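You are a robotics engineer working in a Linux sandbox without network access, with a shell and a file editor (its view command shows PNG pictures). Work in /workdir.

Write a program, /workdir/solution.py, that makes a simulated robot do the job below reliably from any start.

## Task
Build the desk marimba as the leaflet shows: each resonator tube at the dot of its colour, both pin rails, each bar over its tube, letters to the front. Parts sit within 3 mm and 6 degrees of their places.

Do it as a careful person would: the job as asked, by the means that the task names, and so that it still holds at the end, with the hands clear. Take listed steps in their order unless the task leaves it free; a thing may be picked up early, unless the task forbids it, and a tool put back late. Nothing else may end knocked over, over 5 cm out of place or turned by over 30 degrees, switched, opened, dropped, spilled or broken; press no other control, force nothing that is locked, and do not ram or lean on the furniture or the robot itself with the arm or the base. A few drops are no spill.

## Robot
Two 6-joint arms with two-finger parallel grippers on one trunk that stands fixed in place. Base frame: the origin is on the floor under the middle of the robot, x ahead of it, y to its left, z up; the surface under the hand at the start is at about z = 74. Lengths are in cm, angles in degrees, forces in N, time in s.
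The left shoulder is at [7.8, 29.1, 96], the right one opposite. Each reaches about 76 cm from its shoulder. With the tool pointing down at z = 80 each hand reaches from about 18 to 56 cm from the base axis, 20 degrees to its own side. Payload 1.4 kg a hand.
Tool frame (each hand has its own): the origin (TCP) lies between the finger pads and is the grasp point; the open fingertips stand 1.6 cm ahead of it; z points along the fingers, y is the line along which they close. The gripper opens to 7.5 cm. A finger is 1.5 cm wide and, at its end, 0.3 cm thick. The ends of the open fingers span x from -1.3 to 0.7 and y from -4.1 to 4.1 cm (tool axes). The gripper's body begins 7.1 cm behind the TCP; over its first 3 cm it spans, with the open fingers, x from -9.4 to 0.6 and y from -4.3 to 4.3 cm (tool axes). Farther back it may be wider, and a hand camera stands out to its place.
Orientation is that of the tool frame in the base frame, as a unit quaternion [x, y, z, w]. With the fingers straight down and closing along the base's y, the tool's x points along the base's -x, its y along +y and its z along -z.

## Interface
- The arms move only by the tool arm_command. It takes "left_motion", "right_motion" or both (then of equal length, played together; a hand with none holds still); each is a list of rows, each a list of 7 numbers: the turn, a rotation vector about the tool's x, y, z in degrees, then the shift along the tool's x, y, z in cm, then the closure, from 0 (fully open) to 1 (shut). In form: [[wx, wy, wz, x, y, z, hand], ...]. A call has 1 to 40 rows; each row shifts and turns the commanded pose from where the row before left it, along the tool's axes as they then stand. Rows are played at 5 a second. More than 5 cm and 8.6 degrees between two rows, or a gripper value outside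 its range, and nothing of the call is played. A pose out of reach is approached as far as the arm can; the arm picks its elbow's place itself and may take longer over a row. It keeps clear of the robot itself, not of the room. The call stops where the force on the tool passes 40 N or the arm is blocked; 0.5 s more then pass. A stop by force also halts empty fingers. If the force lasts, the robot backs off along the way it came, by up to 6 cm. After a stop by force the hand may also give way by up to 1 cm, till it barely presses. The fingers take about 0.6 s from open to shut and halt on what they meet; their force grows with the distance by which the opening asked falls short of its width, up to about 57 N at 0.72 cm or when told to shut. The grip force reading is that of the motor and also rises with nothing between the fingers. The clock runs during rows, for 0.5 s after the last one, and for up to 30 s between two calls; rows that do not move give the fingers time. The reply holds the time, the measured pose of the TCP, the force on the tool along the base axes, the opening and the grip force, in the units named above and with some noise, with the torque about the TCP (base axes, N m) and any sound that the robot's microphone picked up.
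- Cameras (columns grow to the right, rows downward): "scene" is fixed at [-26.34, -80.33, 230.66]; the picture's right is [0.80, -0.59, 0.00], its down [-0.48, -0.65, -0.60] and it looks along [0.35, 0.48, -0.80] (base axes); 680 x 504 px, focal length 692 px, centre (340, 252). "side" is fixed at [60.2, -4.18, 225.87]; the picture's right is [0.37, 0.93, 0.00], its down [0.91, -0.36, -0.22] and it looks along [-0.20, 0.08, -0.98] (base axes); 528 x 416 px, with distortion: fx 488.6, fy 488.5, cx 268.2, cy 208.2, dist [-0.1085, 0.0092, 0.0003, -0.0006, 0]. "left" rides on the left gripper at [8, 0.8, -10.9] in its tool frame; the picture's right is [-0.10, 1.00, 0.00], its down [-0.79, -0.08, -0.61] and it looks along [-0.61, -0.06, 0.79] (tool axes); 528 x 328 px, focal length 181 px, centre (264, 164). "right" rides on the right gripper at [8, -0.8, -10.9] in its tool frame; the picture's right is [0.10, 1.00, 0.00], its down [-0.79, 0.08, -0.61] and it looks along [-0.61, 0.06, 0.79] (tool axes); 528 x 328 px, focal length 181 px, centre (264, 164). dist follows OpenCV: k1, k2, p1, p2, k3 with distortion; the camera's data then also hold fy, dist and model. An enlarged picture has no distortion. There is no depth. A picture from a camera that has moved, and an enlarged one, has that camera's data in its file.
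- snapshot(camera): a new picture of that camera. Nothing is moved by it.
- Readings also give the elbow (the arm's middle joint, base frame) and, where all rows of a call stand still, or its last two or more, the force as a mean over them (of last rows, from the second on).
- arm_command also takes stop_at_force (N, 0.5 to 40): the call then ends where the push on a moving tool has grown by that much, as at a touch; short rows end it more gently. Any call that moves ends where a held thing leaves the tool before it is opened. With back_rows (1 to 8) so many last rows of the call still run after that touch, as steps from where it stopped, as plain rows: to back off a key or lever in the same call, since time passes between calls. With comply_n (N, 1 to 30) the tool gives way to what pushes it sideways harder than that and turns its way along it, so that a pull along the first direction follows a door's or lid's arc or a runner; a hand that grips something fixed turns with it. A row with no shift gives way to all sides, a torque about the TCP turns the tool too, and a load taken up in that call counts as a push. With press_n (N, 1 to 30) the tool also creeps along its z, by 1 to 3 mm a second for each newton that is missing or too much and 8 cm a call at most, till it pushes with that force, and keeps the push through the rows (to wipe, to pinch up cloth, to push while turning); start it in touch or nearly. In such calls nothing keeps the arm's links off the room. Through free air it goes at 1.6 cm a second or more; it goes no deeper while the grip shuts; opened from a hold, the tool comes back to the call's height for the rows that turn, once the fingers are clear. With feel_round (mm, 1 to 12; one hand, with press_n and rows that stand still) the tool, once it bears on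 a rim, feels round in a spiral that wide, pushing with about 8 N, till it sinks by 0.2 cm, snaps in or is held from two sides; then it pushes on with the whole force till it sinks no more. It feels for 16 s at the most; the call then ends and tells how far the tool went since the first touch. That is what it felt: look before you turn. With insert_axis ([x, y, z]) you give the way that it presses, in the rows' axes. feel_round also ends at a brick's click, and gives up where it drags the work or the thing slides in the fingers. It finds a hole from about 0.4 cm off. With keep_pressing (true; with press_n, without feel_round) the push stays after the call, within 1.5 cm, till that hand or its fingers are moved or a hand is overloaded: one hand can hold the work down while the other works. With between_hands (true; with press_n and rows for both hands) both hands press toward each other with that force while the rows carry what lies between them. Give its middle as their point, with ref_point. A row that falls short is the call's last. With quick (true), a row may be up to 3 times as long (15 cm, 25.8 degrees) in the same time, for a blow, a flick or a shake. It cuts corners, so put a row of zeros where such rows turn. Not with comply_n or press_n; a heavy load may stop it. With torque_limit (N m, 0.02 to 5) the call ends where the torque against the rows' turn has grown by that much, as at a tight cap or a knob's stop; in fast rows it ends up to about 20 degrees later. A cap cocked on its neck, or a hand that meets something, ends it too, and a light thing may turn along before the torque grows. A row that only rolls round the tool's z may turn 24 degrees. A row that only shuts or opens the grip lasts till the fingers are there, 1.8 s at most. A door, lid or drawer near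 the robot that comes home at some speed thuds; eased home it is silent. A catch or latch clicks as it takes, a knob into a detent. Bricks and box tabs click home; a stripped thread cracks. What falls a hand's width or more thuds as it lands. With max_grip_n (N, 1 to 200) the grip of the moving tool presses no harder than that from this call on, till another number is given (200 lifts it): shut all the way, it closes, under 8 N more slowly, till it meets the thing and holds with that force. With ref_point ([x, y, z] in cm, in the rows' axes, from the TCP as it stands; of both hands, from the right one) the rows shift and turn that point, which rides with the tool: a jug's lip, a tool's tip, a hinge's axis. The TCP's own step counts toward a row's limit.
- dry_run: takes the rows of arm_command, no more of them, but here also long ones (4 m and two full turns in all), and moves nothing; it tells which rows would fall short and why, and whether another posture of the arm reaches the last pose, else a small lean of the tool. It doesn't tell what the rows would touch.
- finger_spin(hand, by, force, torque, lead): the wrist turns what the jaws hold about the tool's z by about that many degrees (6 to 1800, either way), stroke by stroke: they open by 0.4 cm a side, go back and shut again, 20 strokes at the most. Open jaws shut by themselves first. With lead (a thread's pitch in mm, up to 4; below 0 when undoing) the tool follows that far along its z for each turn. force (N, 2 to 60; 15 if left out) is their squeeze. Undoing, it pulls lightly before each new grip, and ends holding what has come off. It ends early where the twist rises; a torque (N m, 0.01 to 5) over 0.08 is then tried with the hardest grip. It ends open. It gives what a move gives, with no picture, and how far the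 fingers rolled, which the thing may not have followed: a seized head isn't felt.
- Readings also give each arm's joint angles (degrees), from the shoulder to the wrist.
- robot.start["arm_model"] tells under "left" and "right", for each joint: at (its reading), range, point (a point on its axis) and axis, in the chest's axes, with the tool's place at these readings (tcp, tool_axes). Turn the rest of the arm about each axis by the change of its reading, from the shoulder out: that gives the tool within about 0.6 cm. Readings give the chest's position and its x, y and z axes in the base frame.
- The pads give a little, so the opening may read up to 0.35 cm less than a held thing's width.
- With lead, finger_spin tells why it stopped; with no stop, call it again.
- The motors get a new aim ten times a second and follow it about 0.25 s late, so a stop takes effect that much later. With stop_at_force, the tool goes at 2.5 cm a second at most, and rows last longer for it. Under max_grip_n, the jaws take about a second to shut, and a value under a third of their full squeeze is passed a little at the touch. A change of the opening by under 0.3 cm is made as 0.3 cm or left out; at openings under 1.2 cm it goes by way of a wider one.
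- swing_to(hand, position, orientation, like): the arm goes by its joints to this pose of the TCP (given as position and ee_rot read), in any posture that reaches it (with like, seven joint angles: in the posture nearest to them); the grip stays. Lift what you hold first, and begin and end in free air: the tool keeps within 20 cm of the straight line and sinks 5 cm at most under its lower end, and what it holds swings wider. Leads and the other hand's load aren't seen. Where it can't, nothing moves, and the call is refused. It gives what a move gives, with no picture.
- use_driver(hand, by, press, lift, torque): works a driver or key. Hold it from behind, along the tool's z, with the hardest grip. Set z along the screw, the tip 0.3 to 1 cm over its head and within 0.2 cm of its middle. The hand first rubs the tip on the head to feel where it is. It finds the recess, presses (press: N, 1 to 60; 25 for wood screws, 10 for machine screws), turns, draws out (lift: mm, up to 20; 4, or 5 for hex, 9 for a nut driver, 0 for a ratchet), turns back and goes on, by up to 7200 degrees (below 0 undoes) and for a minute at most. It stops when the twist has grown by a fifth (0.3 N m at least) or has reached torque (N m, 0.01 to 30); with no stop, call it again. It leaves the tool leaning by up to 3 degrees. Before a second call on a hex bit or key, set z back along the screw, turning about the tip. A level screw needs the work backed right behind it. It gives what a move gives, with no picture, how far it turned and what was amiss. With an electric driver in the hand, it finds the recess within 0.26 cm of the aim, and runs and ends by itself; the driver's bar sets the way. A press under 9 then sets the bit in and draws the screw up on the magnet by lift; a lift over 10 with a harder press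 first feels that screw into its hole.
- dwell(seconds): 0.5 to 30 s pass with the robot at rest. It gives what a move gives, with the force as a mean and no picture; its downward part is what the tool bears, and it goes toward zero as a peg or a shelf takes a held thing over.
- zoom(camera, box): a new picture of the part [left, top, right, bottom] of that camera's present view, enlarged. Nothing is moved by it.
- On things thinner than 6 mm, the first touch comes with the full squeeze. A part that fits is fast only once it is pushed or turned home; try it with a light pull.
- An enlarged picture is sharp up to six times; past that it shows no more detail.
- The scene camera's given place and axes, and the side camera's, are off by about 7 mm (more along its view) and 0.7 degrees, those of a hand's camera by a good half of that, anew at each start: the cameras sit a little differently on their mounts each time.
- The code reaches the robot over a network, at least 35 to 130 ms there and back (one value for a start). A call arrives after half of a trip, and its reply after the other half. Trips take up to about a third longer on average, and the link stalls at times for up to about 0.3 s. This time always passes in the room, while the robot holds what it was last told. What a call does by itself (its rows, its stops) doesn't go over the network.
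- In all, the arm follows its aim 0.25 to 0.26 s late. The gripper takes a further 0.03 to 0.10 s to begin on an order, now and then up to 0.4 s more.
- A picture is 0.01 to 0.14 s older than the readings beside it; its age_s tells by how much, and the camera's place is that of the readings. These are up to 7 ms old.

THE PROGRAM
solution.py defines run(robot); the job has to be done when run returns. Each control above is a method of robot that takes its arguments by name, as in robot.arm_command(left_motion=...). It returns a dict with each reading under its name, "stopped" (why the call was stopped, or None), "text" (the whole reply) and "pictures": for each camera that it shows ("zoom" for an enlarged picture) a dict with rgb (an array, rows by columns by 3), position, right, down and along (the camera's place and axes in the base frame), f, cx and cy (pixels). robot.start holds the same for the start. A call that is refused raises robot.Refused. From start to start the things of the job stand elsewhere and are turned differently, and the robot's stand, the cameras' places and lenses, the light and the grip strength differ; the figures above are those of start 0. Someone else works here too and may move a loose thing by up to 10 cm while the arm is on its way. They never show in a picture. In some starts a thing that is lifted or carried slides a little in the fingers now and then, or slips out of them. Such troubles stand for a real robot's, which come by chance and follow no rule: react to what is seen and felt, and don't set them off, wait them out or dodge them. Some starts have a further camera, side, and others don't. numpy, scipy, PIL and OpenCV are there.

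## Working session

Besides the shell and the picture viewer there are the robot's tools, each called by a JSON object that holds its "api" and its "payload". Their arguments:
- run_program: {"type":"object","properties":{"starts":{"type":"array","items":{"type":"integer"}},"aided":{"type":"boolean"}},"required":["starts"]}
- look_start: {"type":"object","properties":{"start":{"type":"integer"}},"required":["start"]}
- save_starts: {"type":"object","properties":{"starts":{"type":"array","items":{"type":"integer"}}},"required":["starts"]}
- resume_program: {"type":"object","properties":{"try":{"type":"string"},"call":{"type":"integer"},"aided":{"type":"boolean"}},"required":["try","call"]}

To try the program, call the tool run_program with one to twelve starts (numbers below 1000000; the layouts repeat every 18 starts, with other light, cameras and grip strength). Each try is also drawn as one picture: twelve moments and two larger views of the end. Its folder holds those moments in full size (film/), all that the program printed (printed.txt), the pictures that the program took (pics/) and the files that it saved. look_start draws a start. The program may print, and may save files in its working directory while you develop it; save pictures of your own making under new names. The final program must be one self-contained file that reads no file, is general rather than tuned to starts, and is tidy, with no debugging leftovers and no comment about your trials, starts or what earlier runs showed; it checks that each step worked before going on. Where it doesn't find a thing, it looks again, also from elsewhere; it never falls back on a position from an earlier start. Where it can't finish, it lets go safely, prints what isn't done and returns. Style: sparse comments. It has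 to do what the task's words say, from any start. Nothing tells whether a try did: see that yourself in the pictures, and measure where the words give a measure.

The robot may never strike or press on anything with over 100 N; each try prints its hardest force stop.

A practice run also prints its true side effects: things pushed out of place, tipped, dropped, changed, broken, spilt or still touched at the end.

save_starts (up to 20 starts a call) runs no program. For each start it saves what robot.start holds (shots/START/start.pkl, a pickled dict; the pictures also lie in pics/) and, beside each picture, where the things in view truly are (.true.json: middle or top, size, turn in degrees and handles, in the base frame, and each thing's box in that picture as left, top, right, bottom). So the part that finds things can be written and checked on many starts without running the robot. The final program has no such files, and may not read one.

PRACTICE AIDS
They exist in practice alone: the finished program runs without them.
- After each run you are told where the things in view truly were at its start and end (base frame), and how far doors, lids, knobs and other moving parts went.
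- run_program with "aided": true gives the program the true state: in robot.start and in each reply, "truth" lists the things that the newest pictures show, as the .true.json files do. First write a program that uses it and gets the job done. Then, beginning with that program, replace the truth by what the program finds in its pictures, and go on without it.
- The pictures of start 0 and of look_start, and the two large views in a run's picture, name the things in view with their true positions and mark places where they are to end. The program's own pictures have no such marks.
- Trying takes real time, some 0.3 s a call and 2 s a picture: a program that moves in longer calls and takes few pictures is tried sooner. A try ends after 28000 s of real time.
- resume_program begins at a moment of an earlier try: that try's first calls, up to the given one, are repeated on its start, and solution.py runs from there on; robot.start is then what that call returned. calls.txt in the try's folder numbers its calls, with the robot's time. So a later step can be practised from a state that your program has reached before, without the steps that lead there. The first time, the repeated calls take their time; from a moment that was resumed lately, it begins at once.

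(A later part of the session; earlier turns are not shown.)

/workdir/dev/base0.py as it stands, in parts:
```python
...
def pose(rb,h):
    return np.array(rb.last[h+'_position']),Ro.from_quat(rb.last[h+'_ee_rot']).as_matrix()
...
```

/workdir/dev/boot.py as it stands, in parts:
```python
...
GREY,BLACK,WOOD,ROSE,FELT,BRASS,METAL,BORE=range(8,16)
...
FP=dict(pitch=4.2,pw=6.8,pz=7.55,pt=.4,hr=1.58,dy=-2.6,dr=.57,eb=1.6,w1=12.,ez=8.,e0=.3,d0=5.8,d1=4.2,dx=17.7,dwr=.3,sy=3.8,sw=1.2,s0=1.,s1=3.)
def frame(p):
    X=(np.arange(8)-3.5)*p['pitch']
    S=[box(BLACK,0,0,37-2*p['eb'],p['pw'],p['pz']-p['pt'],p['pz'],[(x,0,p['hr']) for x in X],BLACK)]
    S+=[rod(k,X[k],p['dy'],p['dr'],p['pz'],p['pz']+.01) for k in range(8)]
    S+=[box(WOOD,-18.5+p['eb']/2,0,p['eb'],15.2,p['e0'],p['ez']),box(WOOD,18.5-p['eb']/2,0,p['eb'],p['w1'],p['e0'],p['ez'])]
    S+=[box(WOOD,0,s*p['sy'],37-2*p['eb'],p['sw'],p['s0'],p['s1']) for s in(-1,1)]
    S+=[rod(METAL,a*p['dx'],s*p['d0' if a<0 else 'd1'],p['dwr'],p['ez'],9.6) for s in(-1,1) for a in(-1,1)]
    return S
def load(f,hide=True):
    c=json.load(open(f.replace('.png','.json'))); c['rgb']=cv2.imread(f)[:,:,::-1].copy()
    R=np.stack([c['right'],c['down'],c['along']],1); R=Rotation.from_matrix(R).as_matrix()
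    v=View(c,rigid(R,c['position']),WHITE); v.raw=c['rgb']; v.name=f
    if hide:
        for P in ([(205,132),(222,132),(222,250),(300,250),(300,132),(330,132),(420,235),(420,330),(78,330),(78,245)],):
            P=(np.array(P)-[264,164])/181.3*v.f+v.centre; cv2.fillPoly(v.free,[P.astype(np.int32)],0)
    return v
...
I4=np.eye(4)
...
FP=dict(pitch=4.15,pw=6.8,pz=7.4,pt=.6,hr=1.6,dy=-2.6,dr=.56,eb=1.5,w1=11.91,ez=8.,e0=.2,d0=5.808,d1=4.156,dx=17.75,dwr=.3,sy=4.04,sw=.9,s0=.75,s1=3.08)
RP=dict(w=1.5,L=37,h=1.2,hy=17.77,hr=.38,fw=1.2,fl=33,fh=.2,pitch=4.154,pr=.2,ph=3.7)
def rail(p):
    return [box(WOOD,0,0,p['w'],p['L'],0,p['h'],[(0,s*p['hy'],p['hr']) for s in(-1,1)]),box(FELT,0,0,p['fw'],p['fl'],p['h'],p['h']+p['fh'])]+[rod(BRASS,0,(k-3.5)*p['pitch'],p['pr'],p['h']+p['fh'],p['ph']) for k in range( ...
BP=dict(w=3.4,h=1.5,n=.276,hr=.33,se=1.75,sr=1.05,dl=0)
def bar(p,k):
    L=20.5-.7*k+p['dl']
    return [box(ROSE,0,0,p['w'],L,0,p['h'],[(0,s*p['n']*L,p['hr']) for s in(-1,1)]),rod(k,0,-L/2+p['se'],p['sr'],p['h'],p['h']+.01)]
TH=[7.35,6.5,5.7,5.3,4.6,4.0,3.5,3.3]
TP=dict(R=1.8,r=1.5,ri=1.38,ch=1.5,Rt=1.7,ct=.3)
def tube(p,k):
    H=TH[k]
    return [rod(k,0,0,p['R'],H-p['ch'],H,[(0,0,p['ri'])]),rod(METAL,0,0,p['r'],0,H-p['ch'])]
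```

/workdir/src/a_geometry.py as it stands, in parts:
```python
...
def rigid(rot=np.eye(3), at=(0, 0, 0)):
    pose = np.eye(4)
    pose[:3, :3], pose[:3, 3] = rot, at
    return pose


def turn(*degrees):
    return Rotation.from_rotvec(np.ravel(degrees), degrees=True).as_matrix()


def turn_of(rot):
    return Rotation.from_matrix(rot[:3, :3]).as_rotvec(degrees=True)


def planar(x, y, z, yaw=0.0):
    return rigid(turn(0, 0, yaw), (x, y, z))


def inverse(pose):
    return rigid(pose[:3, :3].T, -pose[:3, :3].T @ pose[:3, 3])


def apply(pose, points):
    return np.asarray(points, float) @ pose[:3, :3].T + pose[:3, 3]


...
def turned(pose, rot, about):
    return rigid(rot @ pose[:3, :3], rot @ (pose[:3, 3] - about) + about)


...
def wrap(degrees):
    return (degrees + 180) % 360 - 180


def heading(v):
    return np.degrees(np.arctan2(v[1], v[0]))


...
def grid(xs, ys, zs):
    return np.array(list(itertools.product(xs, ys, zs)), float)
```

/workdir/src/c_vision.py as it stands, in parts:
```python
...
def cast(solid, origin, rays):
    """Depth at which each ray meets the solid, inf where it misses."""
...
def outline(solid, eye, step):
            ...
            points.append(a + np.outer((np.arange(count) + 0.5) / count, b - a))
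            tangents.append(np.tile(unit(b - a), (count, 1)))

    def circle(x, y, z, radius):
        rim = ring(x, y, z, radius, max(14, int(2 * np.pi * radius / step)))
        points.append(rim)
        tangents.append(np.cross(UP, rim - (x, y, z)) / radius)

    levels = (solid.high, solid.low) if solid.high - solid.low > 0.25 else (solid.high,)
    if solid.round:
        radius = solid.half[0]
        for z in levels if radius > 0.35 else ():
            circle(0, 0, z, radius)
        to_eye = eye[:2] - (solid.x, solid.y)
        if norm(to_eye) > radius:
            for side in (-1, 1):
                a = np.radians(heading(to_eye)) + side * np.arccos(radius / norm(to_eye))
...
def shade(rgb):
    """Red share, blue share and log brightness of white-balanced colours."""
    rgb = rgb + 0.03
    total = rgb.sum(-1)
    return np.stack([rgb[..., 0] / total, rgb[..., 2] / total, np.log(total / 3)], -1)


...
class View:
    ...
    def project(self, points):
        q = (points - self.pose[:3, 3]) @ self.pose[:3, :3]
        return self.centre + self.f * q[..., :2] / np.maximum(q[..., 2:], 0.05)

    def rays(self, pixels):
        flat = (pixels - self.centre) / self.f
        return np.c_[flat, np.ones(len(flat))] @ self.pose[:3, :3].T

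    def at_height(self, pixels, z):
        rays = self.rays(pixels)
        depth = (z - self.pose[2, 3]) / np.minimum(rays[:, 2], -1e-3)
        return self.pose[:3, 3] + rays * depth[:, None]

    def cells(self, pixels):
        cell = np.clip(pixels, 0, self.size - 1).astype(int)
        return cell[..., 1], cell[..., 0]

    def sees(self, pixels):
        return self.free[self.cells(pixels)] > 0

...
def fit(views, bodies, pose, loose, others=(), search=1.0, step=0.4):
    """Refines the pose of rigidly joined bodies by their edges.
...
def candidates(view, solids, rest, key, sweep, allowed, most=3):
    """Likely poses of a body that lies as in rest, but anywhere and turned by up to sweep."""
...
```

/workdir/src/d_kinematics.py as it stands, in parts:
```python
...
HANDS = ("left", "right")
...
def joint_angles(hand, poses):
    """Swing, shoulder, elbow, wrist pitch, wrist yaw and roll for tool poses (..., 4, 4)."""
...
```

View /tmp/a.png

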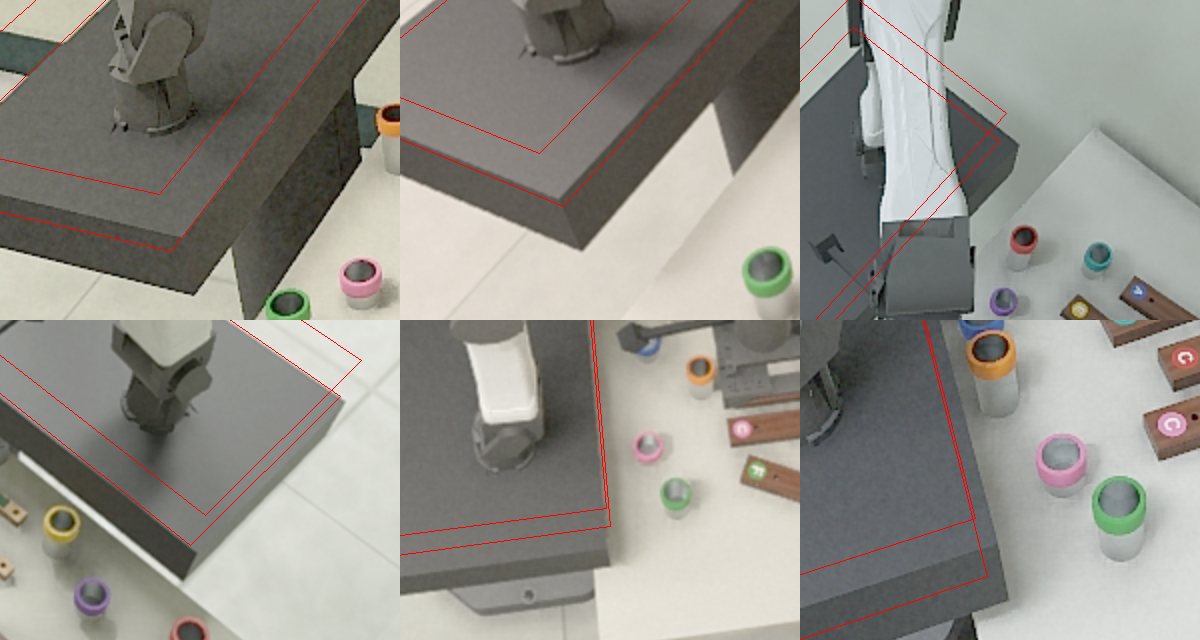

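```bash
cd /workdir; sed -i 's/if solid.high - solid.low > 0.25 else/if solid.high - solid.low > 0.1 else/' src/c_vision.py
cat >> dev/boot.py <<'E'
FP.update(pitch=4.125,pz=7.42,pt=.57,hr=1.59,eb=1.6,w1=11.85,e0=.35,dx=17.7,sy=4.02,d0=5.82,d1=4.17)
exec(open('/workdir/src/d_kinematics.py').read())
E
cat > /tmp/t6.py <<'E'
exec(open('/workdir/dev/boot.py').read())
import pickle
rec=[r for r in pickle.load(open(glob.glob('runs/006*/rec.pkl')[0],'rb')) if r[1] in('zoom','snapshot')]
fs=sorted(glob.glob('runs/006*/pics/*.png'))[4:]
WHITE=(172,178,160)
T0=planar(37.7,1,74,-90); out=[]
for i,(f,r) in enumerate(list(zip(fs,rec))[2:150]):
    h='left' if i<74 else 'right'; v=load(f); r=r[2]
    Tt=rigid(Rotation.from_quat(r[h+'_ee_rot']).as_matrix(),r[h+'_position'])
    for a in [(0,0,0),(3,0,0),(-3,0,0),(0,3,0),(0,-3,0)]:
        b=fit([v],[(frame(FP),I4)],turned(T0,turn(a),Tt[:3,3]),(4,4,2,2),search=2,step=.3)
        if b.quality>.6:break
    out.append((h,Tt,v.pose,T0@inverse(b.pose)@v.pose,b.quality,b.count,r[h+'_joint angles']))
pickle.dump(out,open('/tmp/kin.pkl','wb'))
E
python3 /tmp/t6.py; cat > /tmp/t7.py <<'E'
exec(open('/workdir/dev/boot.py').read())
import pickle
np.set_printoptions(suppress=True,linewidth=200)
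out=pickle.load(open('/tmp/kin.pkl','rb'))
for i,(h,Tt,C,Ct,q,n,j) in enumerate(out):
    if i<22 and i%2 or i>47: continue
    E=Ct@inverse(C)
    print(i,round(q,2),n,joint_angles(h,Tt).round(0),turn_of(E).round(1),(apply(E,Tt[:3,3])-Tt[:3,3]).round(2),Tt[:3,3] if i>21 else '')
E
python3 /tmp/t7.py
```

```text
0 0.72 579 [-26.  30.  75.  65. -12.  52.] [ 2.4 -0.3 -0.9] [-0.02  0.45  0.26] 
2 0.83 366 [-19.  37.  70.  73.  -0. -41.] [ 1.5 -0.2 -1. ] [-0.02  0.47  0.32] 
4 0.95 405 [-25.  18.  98.  56.  -4.  30.] [ 0.6  0.5 -1. ] [0.2  0.84 0.17] 
6 0.96 515 [-35.  45.  59.  70.  -0.   5.] [ 1.6 -0.3 -0.9] [-0.02  0.54  0.21] 
8 0.85 778 [-29.  29.  88.  63.   1.  -9.] [ 1.6  0.2 -1.1] [0.07 0.61 0.18] 
10 0.86 312 [-9. 26. 89. 49. -5. 15.] [ 0.6  0.3 -0.9] [-0.05  0.56  0.16] 
12 0.91 395 [-39.  48.  48.  66.  -7.  21.] [ 1.6  0.3 -1. ] [ 0.01  0.48 -0.09] 
14 0.88 521 [-18.  34.  72.  74.  -1.  67.] [ 0.8  0.4 -0.8] [0.22 0.41 0.29] 
16 0.87 717 [-16.   3. 126.  27.  -7.  16.] [ 1.2  0.5 -0.7] [-0.01  0.73  0.  ] 
18 0.91 768 [-47.  33.  82.  49.  16. -41.] [ 2.2 -0.1 -1. ] [-0.19  0.6  -0.09] 
20 0.86 602 [ -9.  14. 107.  39.  -5.  14.] [ 1.   0.7 -0.9] [-0.05  0.53  0.08] 
22 0.86 617 [-25.  37.  81.  63.   0. -25.] [ 1.6  0.4 -1. ] [0.03 0.62 0.23] [39.62 12.3  86.95]
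23 0.86 617 [-25.  37.  81.  63.   0. -25.] [ 1.6  0.4 -1. ] [0.04 0.62 0.23] [39.62 12.3  86.95]
24 0.87 618 [-25.  37.  81.  63.   0. -25.] [ 1.7  0.4 -0.9] [0.08 0.66 0.24] [39.49 12.31 86.89]
25 0.85 632 [-25.  36.  82.  63.   0. -25.] [ 1.7  0.5 -1. ] [0.07 0.65 0.26] [39.34 12.34 86.92]
26 0.87 626 [-25.  37.  82.  63.   0. -25.] [ 1.7  0.4 -1. ] [0.05 0.6  0.3 ] [39.45 12.34 86.96]
27 0.84 627 [-25.  37.  81.  63.   0. -25.] [ 1.6  0.3 -1. ] [0.08 0.6  0.32] [39.76 12.21 87.13]
28 0.84 619 [-25.  37.  80.  63.   0. -25.] [ 1.6  0.2 -1.1] [0.04 0.51 0.35] [40.02 12.16 87.12]
29 0.84 621 [-25.  37.  80.  63.   0. -25.] [ 1.6  0.2 -1. ] [0.06 0.54 0.32] [39.97 12.16 87.11]
30 0.85 621 [-25.  37.  81.  63.   0. -25.] [ 1.7  0.3 -1.1] [0.03 0.49 0.28] [39.82 12.32 86.98]
31 0.87 615 [-25.  37.  81.  63.   0. -25.] [ 1.7  0.4 -1.2] [0.   0.47 0.26] [39.8  12.46 86.94]
32 0.87 615 [-25.  37.  81.  63.   0. -25.] [ 1.7  0.4 -1.1] [0.04 0.53 0.26] [39.77 12.37 86.96]
33 0.85 617 [-25.  37.  81.  63.   0. -25.] [ 1.7  0.3 -0.9] [0.07 0.62 0.31] [39.78 12.25 86.97]
34 0.84 617 [-25.  37.  80.  63.   0. -25.] [ 1.6  0.2 -0.9] [0.1  0.63 0.29] [39.9  12.13 87.05]
35 0.84 617 [-25.  37.  81.  63.   0. -25.] [ 1.6  0.3 -1. ] [0.08 0.55 0.27] [39.89 12.23 87.05]
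36 0.85 619 [-25.  37.  81.  63.   0. -25.] [ 1.6  0.3 -1. ] [0.04 0.59 0.32] [39.76 12.27 86.9 ]
37 0.86 609 [-25.  37.  81.  62.   0. -25.] [ 1.7  0.3 -1. ] [0.03 0.61 0.37] [39.79 12.26 86.64]
38 0.86 611 [-25.  37.  81.  62.   0. -25.] [ 1.6  0.3 -1. ] [0.04 0.59 0.3 ] [39.83 12.23 86.73]
39 0.86 615 [-25.  37.  81.  62.   0. -25.] [ 1.6  0.2 -1. ] [0.08 0.56 0.26] [39.95 12.18 86.94]
40 0.82 619 [-25.  37.  80.  63.   0. -25.] [ 1.6  0.2 -0.9] [0.1  0.57 0.25] [39.93 12.14 87.2 ]
41 0.84 619 [-25.  37.  81.  63.   0. -25.] [ 1.7  0.4 -1.1] [0.04 0.53 0.27] [39.85 12.26 87.08]
42 0.84 617 [-25.  37.  81.  63.   0. -25.] [ 1.6  0.3 -0.9] [0.09 0.62 0.3 ] [39.82 12.18 87.05]
43 0.85 618 [-25.  37.  81.  63.   0. -25.] [ 1.6  0.3 -0.9] [0.1  0.61 0.3 ] [39.82 12.17 87.06]
44 0.84 618 [-25.  37.  81.  63.   0. -25.] [ 1.6  0.3 -0.9] [0.08 0.6  0.29] [39.83 12.18 87.06]
45 0.84 618 [-25.  37.  81.  63.   0. -25.] [ 1.6  0.3 -1. ] [0.07 0.57 0.29] [39.85 12.22 87.06]
46 0.83 622 [-25.  37.  81.  63.   0. -26.] [ 1.6  0.3 -1. ] [0.08 0.57 0.29] [39.84 12.19 87.06]
47 0.85 622 [-25.  37.  81.  63.   0. -26.] [ 1.6  0.3 -1. ] [0.08 0.57 0.3 ] [39.85 12.18 87.06]
```

```bash
cd /workdir; cat >> dev/boot.py <<'E'
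RP.update(w=1.58,L=37.2,h=1.22,hy=17.72,hr=.35,fh=.24,pitch=4.13)
BP.update(hr=.3,se=1.7,sr=1.07); TP.update(ri=1.39,ch=1.45)
def labels(v,bodies):
    px=grid(np.arange(v.size[1]),np.arange(v.size[0]),[0])[:,1::-1]+.5; rays=v.rays(px); D=np.full(len(px),np.inf); M=np.full(len(px),-1)
    for S,T in bodies:
        o=apply(inverse(T),v.pose[:3,3])
        for s in S:
            q=v.project(apply(T,grid((s.x-s.half[0],s.x+s.half[0]),(s.y-s.half[1],s.y+s.half[1]),(s.low,s.high))))
            ix=np.nonzero(((px>q.min(0))&(px<q.max(0))).all(1))[0]
            d,h=cast(s,o,rays[ix]@T[:3,:3]); n=d<D[ix]; D[ix[n]]=d[n]; M[ix[n]]=np.where(h[n],s.lining,s.material)
    return M.reshape(v.size[::-1])
def truth(s):
    T={}
    for f in glob.glob(f'/workdir/shots/{s}/pics/*.true.json'):
        for t in json.load(open(f))['things']:
            k=('F',0) if 'frame' in t['name'] else ('T',int(np.argmin(abs(np.array(TH)-t['size'][2])))) if 'tube' in t['name'] else ('B',round((20.5-t['size'][1])/.7))
            T[k]=planar(*t['centre'][:2],74,t['yaw'])
    return T
def white_of(v):
    px=grid(np.arange(2,v.size[0],4),np.arange(2,v.size[1],4),[0])[:,:2]; P=v.at_height(px,74)
    c=v.raw[v.cells(px[v.sees(px)&(P[:,0]>22)&(P[:,0]<55)&(abs(P[:,1])<45)])].astype(float)
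    b=c.sum(1); return np.median(c[(b>np.percentile(b,60))],0)
E
cat > /tmp/t8.py <<'E'
exec(open('/workdir/dev/boot.py').read())
import pickle
C={m:[] for m in range(16)}
for s in range(18):
    T=truth(s); rs=[]
    for h in HANDS:
        f=f'shots/{s}/pics/000_{h}.png'; WHITE=white_of(load(f)); v=load(f)
        B=[(frame(FP) if k=='F' else tube(TP,i) if k=='T' else bar(BP,i),p) for (k,i),p in T.items()]
        tcp=v.pose[:3,3]+13*v.pose[:3,2]; O=rigid(at=tcp); B0=[(a,inverse(O)@p) for a,p in B]
        for a in [(0,0,0),(3,0,0),(-3,0,0),(0,3,0),(0,-3,0),(0,6,0),(0,-6,0)]:
            r=fit([v],B0,rigid(turn(a),tcp),(4,4,1,1),search=2.5,step=.6)
            if r.quality>.6: break
        else: print('fail',s,h); continue
        v.pose=O@inverse(r.pose)@v.pose
        R=[fit([v],[(rail(RP),I4)],c,(.5,4,1,.1),search=.6) for c in candidates(v,rail(RP),planar(0,0,74),FELT,180,lambda p:(p[:,0]<45)&(abs(p[:,1])<40),8)]
        K=[]
        for q in sorted(R,key=lambda r:-r.quality*r.count**.3):
            if q.quality>.55 and all(abs(apply(inverse(k),q.pose[:3,3])[0])>1.5 for k in K): K.append(q.pose)
        B+=[(rail(RP),k) for k in K]; rs.append((WHITE.astype(int).tolist(),turn_of(r.pose).round(0).tolist(),[(round(float(k[0,3]),1),round(float(k[1,3])),round(wrap(2*heading(k[:3,0]))/2)) for k in K]))
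        M=labels(v,B); px=grid(np.arange(v.size[1]),np.arange(v.size[0]),[0])[:,1::-1]; P=v.at_height(px,74).reshape(*M.shape,3)
        M[(M<0)&(P[...,0]>24)&(P[...,0]<52)&(abs(P[...,1])<42)]=GREY
        for m in range(16):
            k=cv2.erode(((M==m)&(v.free>0)).astype(np.uint8),np.ones((3,3) if m>7 and m!=BRASS else (2,2),np.uint8))>0
            if k.sum()>3: C[m].append(np.random.permutation(shade(v.rgb[k]))[:200])
    print(s,*rs)
pickle.dump(C,open('/tmp/col.pkl','wb'))
for m in C:
    if C[m]: X=np.vstack(C[m]); print(m,len(X),np.percentile(X,[10,50,90],axis=0).T.round(3).tolist())
E
python3 /tmp/t8.py
```

```text
0 ([190, 185, 169], [0.0, 1.0, -2.0], [(28.8, 9, 1)]) ([175, 181, 170], [-1.0, -0.0, 4.0], [(28.9, 9, 1)])
1 ([174, 164, 136], [-3.0, 0.0, 1.0], [(30.6, 4, 4), (24.4, 6, -4)]) ([249, 245, 205], [3.0, -1.0, -1.0], [(24.4, 6, -4), (30.6, 4, 4)])
2 ([161, 157, 140], [-0.0, 1.0, -2.0], [(35.8, -7, -2), (27.5, -4, 0)]) ([173, 170, 154], [-0.0, -1.0, 1.0], [(27.5, -4, 0), (35.8, -7, -3)])
3 ([155, 157, 151], [1.0, 6.0, -0.0], [(25.8, 15, 0), (35.3, 7, -3)]) ([232, 228, 221], [1.0, -2.0, -3.0], [(25.8, 15, 0), (35.3, 7, -3)])
4 ([177, 167, 146], [2.0, 5.0, 2.0], [(28.1, 8, -4)]) ([177, 171, 153], [-1.0, 2.0, 0.0], [])
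5 ([190, 192, 182], [-0.0, -4.0, 2.0], [(32.2, 7, 0)]) ([194, 197, 191], [2.0, 1.0, -2.0], [(27.5, 2, 0), (32.1, 8, 0)])
6 ([177, 183, 175], [-1.0, 1.0, 2.0], [(28.1, 3, 0)]) ([181, 189, 187], [1.0, -0.0, 4.0], [(28.1, 3, 0)])
7 ([158, 157, 141], [-1.0, 0.0, 1.0], [(23.1, 0, 5)]) ([171, 177, 163], [2.0, -2.0, -4.0], [(23.2, 0, 5)])
8 ([164, 158, 135], [1.0, 3.0, 0.0], [(30.2, 13, 3), (22.0, 15, 1)]) ([204, 202, 181], [-1.0, 2.0, -2.0], [(22.1, 15, 1), (30.2, 13, 3)])
9 ([176, 165, 142], [-2.0, 1.0, 0.0], [(33.4, 0, -10), (23.4, 0, 2)]) ([210, 206, 188], [2.0, -0.0, 2.0], [(33.5, 1, -10), (23.4, 0, 2)])
10 ([154, 151, 129], [0.0, 2.0, -2.0], [(32.0, 1, 11), (21.7, 5, 0)]) ([177, 172, 148], [2.0, 1.0, 1.0], [(32.1, 1, 11), (21.7, 5, 0)])
11 ([198, 198, 178], [2.0, 3.0, -6.0], [(28.3, 2, 1), (21.2, 2, 3)]) ([188, 187, 171], [-0.0, -0.0, -0.0], [(28.3, 2, 1), (21.2, 2, 3)])
12 ([134, 140, 130], [1.0, 3.0, 1.0], [(23.0, 4, 0), (30.0, 0, -2)]) ([173, 184, 173], [2.0, 1.0, -3.0], [(30.0, 0, -2), (22.9, 4, -1)])
13 ([161, 155, 139], [-1.0, -2.0, -1.0], [(20.6, 7, 2), (25.9, 11, 1)]) ([181, 178, 169], [1.0, -1.0, 0.0], [(25.9, 11, 1), (20.8, 8, 2)])
14 ([180, 176, 150], [-0.0, -1.0, -4.0], [(31.0, 8, -1), (35.3, 11, -2)]) ([198, 190, 168], [2.0, 2.0, 2.0], [(31.0, 9, -1)])
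15 ([171, 168, 154], [-0.0, -1.0, -1.0], [(32.5, 7, 0), (25.0, 8, -3)]) ([145, 150, 142], [-2.0, 3.0, -2.0], [(25.0, 8, -3), (32.5, 8, 0)])
16 ([187, 183, 165], [-2.0, 4.0, 1.0], [(28.1, 16, -10)]) ([194, 200, 190], [1.0, -1.0, -2.0], [(28.1, 16, -10)])
17 ([161, 163, 149], [1.0, 0.0, -0.0], []) ([145, 152, 140], [0.0, -1.0, 1.0], [(28.6, -7, 2), (37.0, -5, 2)])
0 4874 [[0.381, 0.554, 0.666], [0.153, 0.211, 0.313], [-1.058, -0.701, 0.064]]
1 6186 [[0.388, 0.5, 0.593], [0.103, 0.189, 0.294], [-1.008, -0.443, -0.057]]
2 6640 [[0.384, 0.465, 0.51], [0.065, 0.135, 0.262], [-0.63, -0.322, -0.088]]
3 4521 [[0.235, 0.267, 0.323], [0.227, 0.263, 0.327], [-1.335, -0.753, 0.044]]
4 3963 [[0.123, 0.191, 0.297], [0.356, 0.406, 0.443], [-0.917, -0.625, 0.008]]
5 5952 [[0.17, 0.221, 0.301], [0.382, 0.488, 0.551], [-1.298, -0.753, -0.26]]
6 6274 [[0.317, 0.325, 0.335], [0.363, 0.453, 0.485], [-1.058, -0.698, -0.116]]
7 4283 [[0.378, 0.42, 0.461], [0.306, 0.328, 0.343], [-0.898, -0.361, -0.003]]
8 7200 [[0.329, 0.334, 0.342], [0.32, 0.331, 0.338], [-0.506, -0.088, 0.111]]
9 7200 [[0.317, 0.33, 0.362], [0.29, 0.326, 0.34], [-1.833, -1.533, -1.246]]
10 7200 [[0.402, 0.422, 0.45], [0.203, 0.235, 0.257], [-1.189, -0.608, -0.21]]
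11 7200 [[0.424, 0.46, 0.488], [0.212, 0.236, 0.263], [-1.875, -1.228, -0.857]]
12 6800 [[0.244, 0.265, 0.315], [0.274, 0.31, 0.327], [-1.426, -1.216, -0.976]]
13 4434 [[0.374, 0.426, 0.505], [0.096, 0.199, 0.257], [-1.697, -1.053, -0.672]]
14 7200 [[0.297, 0.328, 0.352], [0.306, 0.333, 0.361], [-2.076, -0.839, -0.352]]
```

```bash
cd /workdir; python3 - <<'E'
import cv2,numpy as np
def c(f,u,v,r): return cv2.resize(cv2.imread(f)[v-r:v+r,u-r:u+r],(400,400),interpolation=cv2.INTER_CUBIC)
cv2.imwrite('/tmp/a.png',np.hstack([c('runs/002_start6/pics/006_zoom.png',183,236,40),c('runs/002_start6/pics/008_zoom.png',420,108,40),c('runs/006_start7/pics/347_zoom.png',478,240,48),c('runs/002_start6/pics/009_zoom.png',228,165,105)]))
E
```

```text
(no output)
```

View /tmp/a.png

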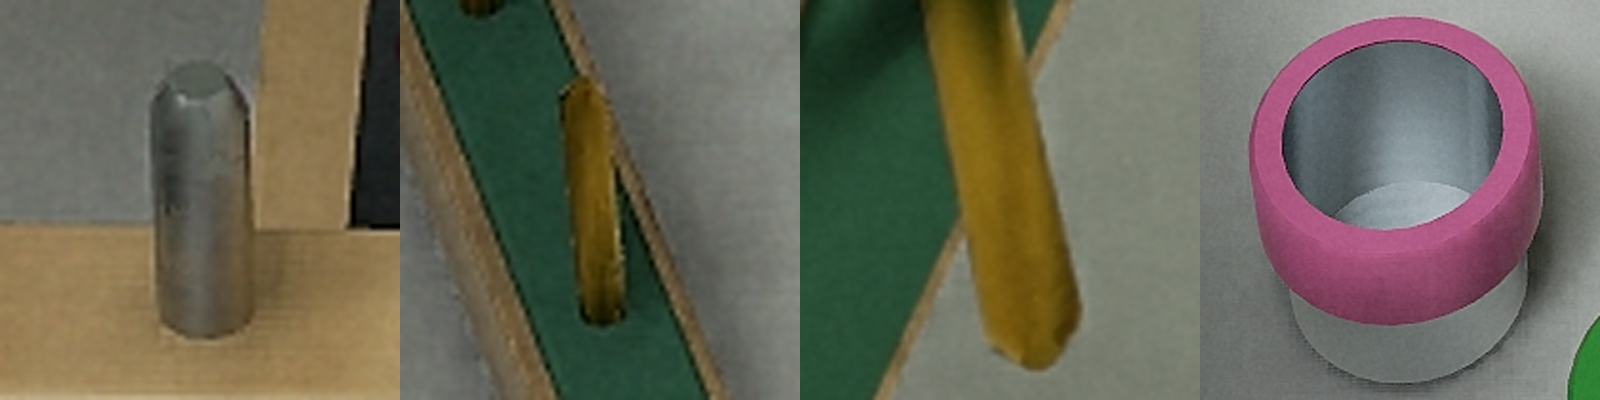

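```bash
cd /workdir; ls; ls src dev runs; wc -l src/*.py dev/*.py; cat src/a_geometry.py src/d_kinematics.py
```

```text
dev
pics
runs
shots
solution.py
src
start0
dev:
base0.py
boot.py
mont.py

runs:
002_start6
003_start6
004_start4
005_start16
006_start7

src:
a_geometry.py
b_parts.py
c_vision.py
d_kinematics.py
   89 src/a_geometry.py
    0 src/b_parts.py
  311 src/c_vision.py
   41 src/d_kinematics.py
   33 dev/base0.py
  117 dev/boot.py
   12 dev/mont.py
  603 total
"""Builds the desk marimba: tubes, then pin rails, then bars.

Parts are found by fitting 3-D models to the hand cameras' pictures. A held part and the frame
are fitted in the same pictures, so their relative pose does not depend on the arm's readings.
"""
import itertools
from collections import namedtuple

import cv2
import numpy as np
from scipy.spatial.transform import Rotation

# ---------------------------------------------------------------- rigid poses

UP = np.array([0.0, 0.0, 1.0])


def rigid(rot=np.eye(3), at=(0, 0, 0)):
    pose = np.eye(4)
    pose[:3, :3], pose[:3, 3] = rot, at
    return pose


def turn(*degrees):
    return Rotation.from_rotvec(np.ravel(degrees), degrees=True).as_matrix()


def turn_of(rot):
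    return Rotation.from_matrix(rot[:3, :3]).as_rotvec(degrees=True)


def planar(x, y, z, yaw=0.0):
    return rigid(turn(0, 0, yaw), (x, y, z))


def inverse(pose):
    return rigid(pose[:3, :3].T, -pose[:3, :3].T @ pose[:3, 3])


def apply(pose, points):
    return np.asarray(points, float) @ pose[:3, :3].T + pose[:3, 3]


def shifted(pose, by):
    return rigid(pose[:3, :3], pose[:3, 3] + by)


def raised(pose, by):
    return shifted(pose, by * UP)


def turned(pose, rot, about):
    return rigid(rot @ pose[:3, :3], rot @ (pose[:3, 3] - about) + about)


def blend(a, b, share):
    rot = a[:3, :3] @ turn(share * turn_of(a[:3, :3].T @ b[:3, :3]))
    return rigid(rot, a[:3, 3] + share * (b[:3, 3] - a[:3, 3]))


def norm(v):
    return np.linalg.norm(v, axis=-1)


def unit(v):
    return v / np.maximum(norm(v), 1e-9)[..., None]


def wrap(degrees):
    return (degrees + 180) % 360 - 180


def heading(v):
    return np.degrees(np.arctan2(v[1], v[0]))


def lean(pose):
    return np.degrees(np.arccos(np.clip(pose[2, 2], -1, 1)))


def ring(x, y, z, radius, count):
    a = (np.arange(count) + 0.5) * 2 * np.pi / count
    return np.stack([x + radius * np.cos(a), y + radius * np.sin(a), np.full(count, float(z))], 1)


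def grid(xs, ys, zs):
    return np.array(list(itertools.product(xs, ys, zs)), float)


# ---------------------------------------------------------------- the arms' geometry

HANDS = ("left", "right")
SIDE = {"left": 1, "right": -1}
UPPER_ARM, FOREARM, WRIST_LINK, ELBOW_STRAIGHT = 26.4, 25.23, 7.4, 13.77
WRIST = np.array([-4.4, 0, -16.63])
SHOULDER_Z = 96.0
DOWNWARD = np.diag([-1.0, 1.0, -1.0])
FULL_GAP = 7.5


def pointing(yaw, tilt=0.0, roll=0.0):
    """Tool axes with the fingers down, tipped away from the hand's camera by tilt."""
    return Rotation.from_euler("ZXY", [yaw, roll, -tilt], degrees=True).as_matrix() @ DOWNWARD


def joint_angles(hand, poses):
    """Swing, shoulder, elbow, wrist pitch, wrist yaw and roll for tool poses (..., 4, 4)."""
    x, y, z = (poses[..., :3, i] for i in range(3))
    wrist = poses[..., :3, 3] + poses[..., :3, :3] @ WRIST - (6.0, 30.0 * SIDE[hand], SHOULDER_Z)
    out = unit(wrist * (1, 1, 0))
    pitch = np.arctan2((z * out).sum(-1), z[..., 2]) % (2 * np.pi)
    r = (wrist * out).sum(-1) - 2.0 - WRIST_LINK * np.sin(pitch)
    h = wrist[..., 2] - WRIST_LINK * np.cos(pitch)
    cosine = (r * r + h * h - UPPER_ARM ** 2 - FOREARM ** 2) / (2 * UPPER_ARM * FOREARM)
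    bend = np.arccos(np.clip(cosine, -1, 1))
    shoulder = np.arctan2(r, h) - np.arctan2(FOREARM * np.sin(bend), UPPER_ARM + FOREARM * np.cos(bend))
    elbow = bend + np.radians(ELBOW_STRAIGHT)
    hinge = -np.cos(pitch)[..., None] * out + np.sin(pitch)[..., None] * UP
    return np.degrees(np.stack([
        np.arctan2(out[..., 1], out[..., 0]), shoulder, elbow - np.maximum(cosine - 1, 0),
        pitch - shoulder - elbow, np.arcsin(np.clip((z * np.cross(UP, out)).sum(-1), -1, 1)),
        np.arctan2((hinge * y).sum(-1), -(hinge * x).sum(-1))], -1))


def reach_margin(hand, poses):
    """Degrees that the tightest joint has left; below zero the pose is out of reach."""
    q = joint_angles(hand, poses)
    return np.minimum(q - (-120, -40, 28, -88, -70, -118), (120, 118, 165, 88, 70, 118) - q).min(-1)
```

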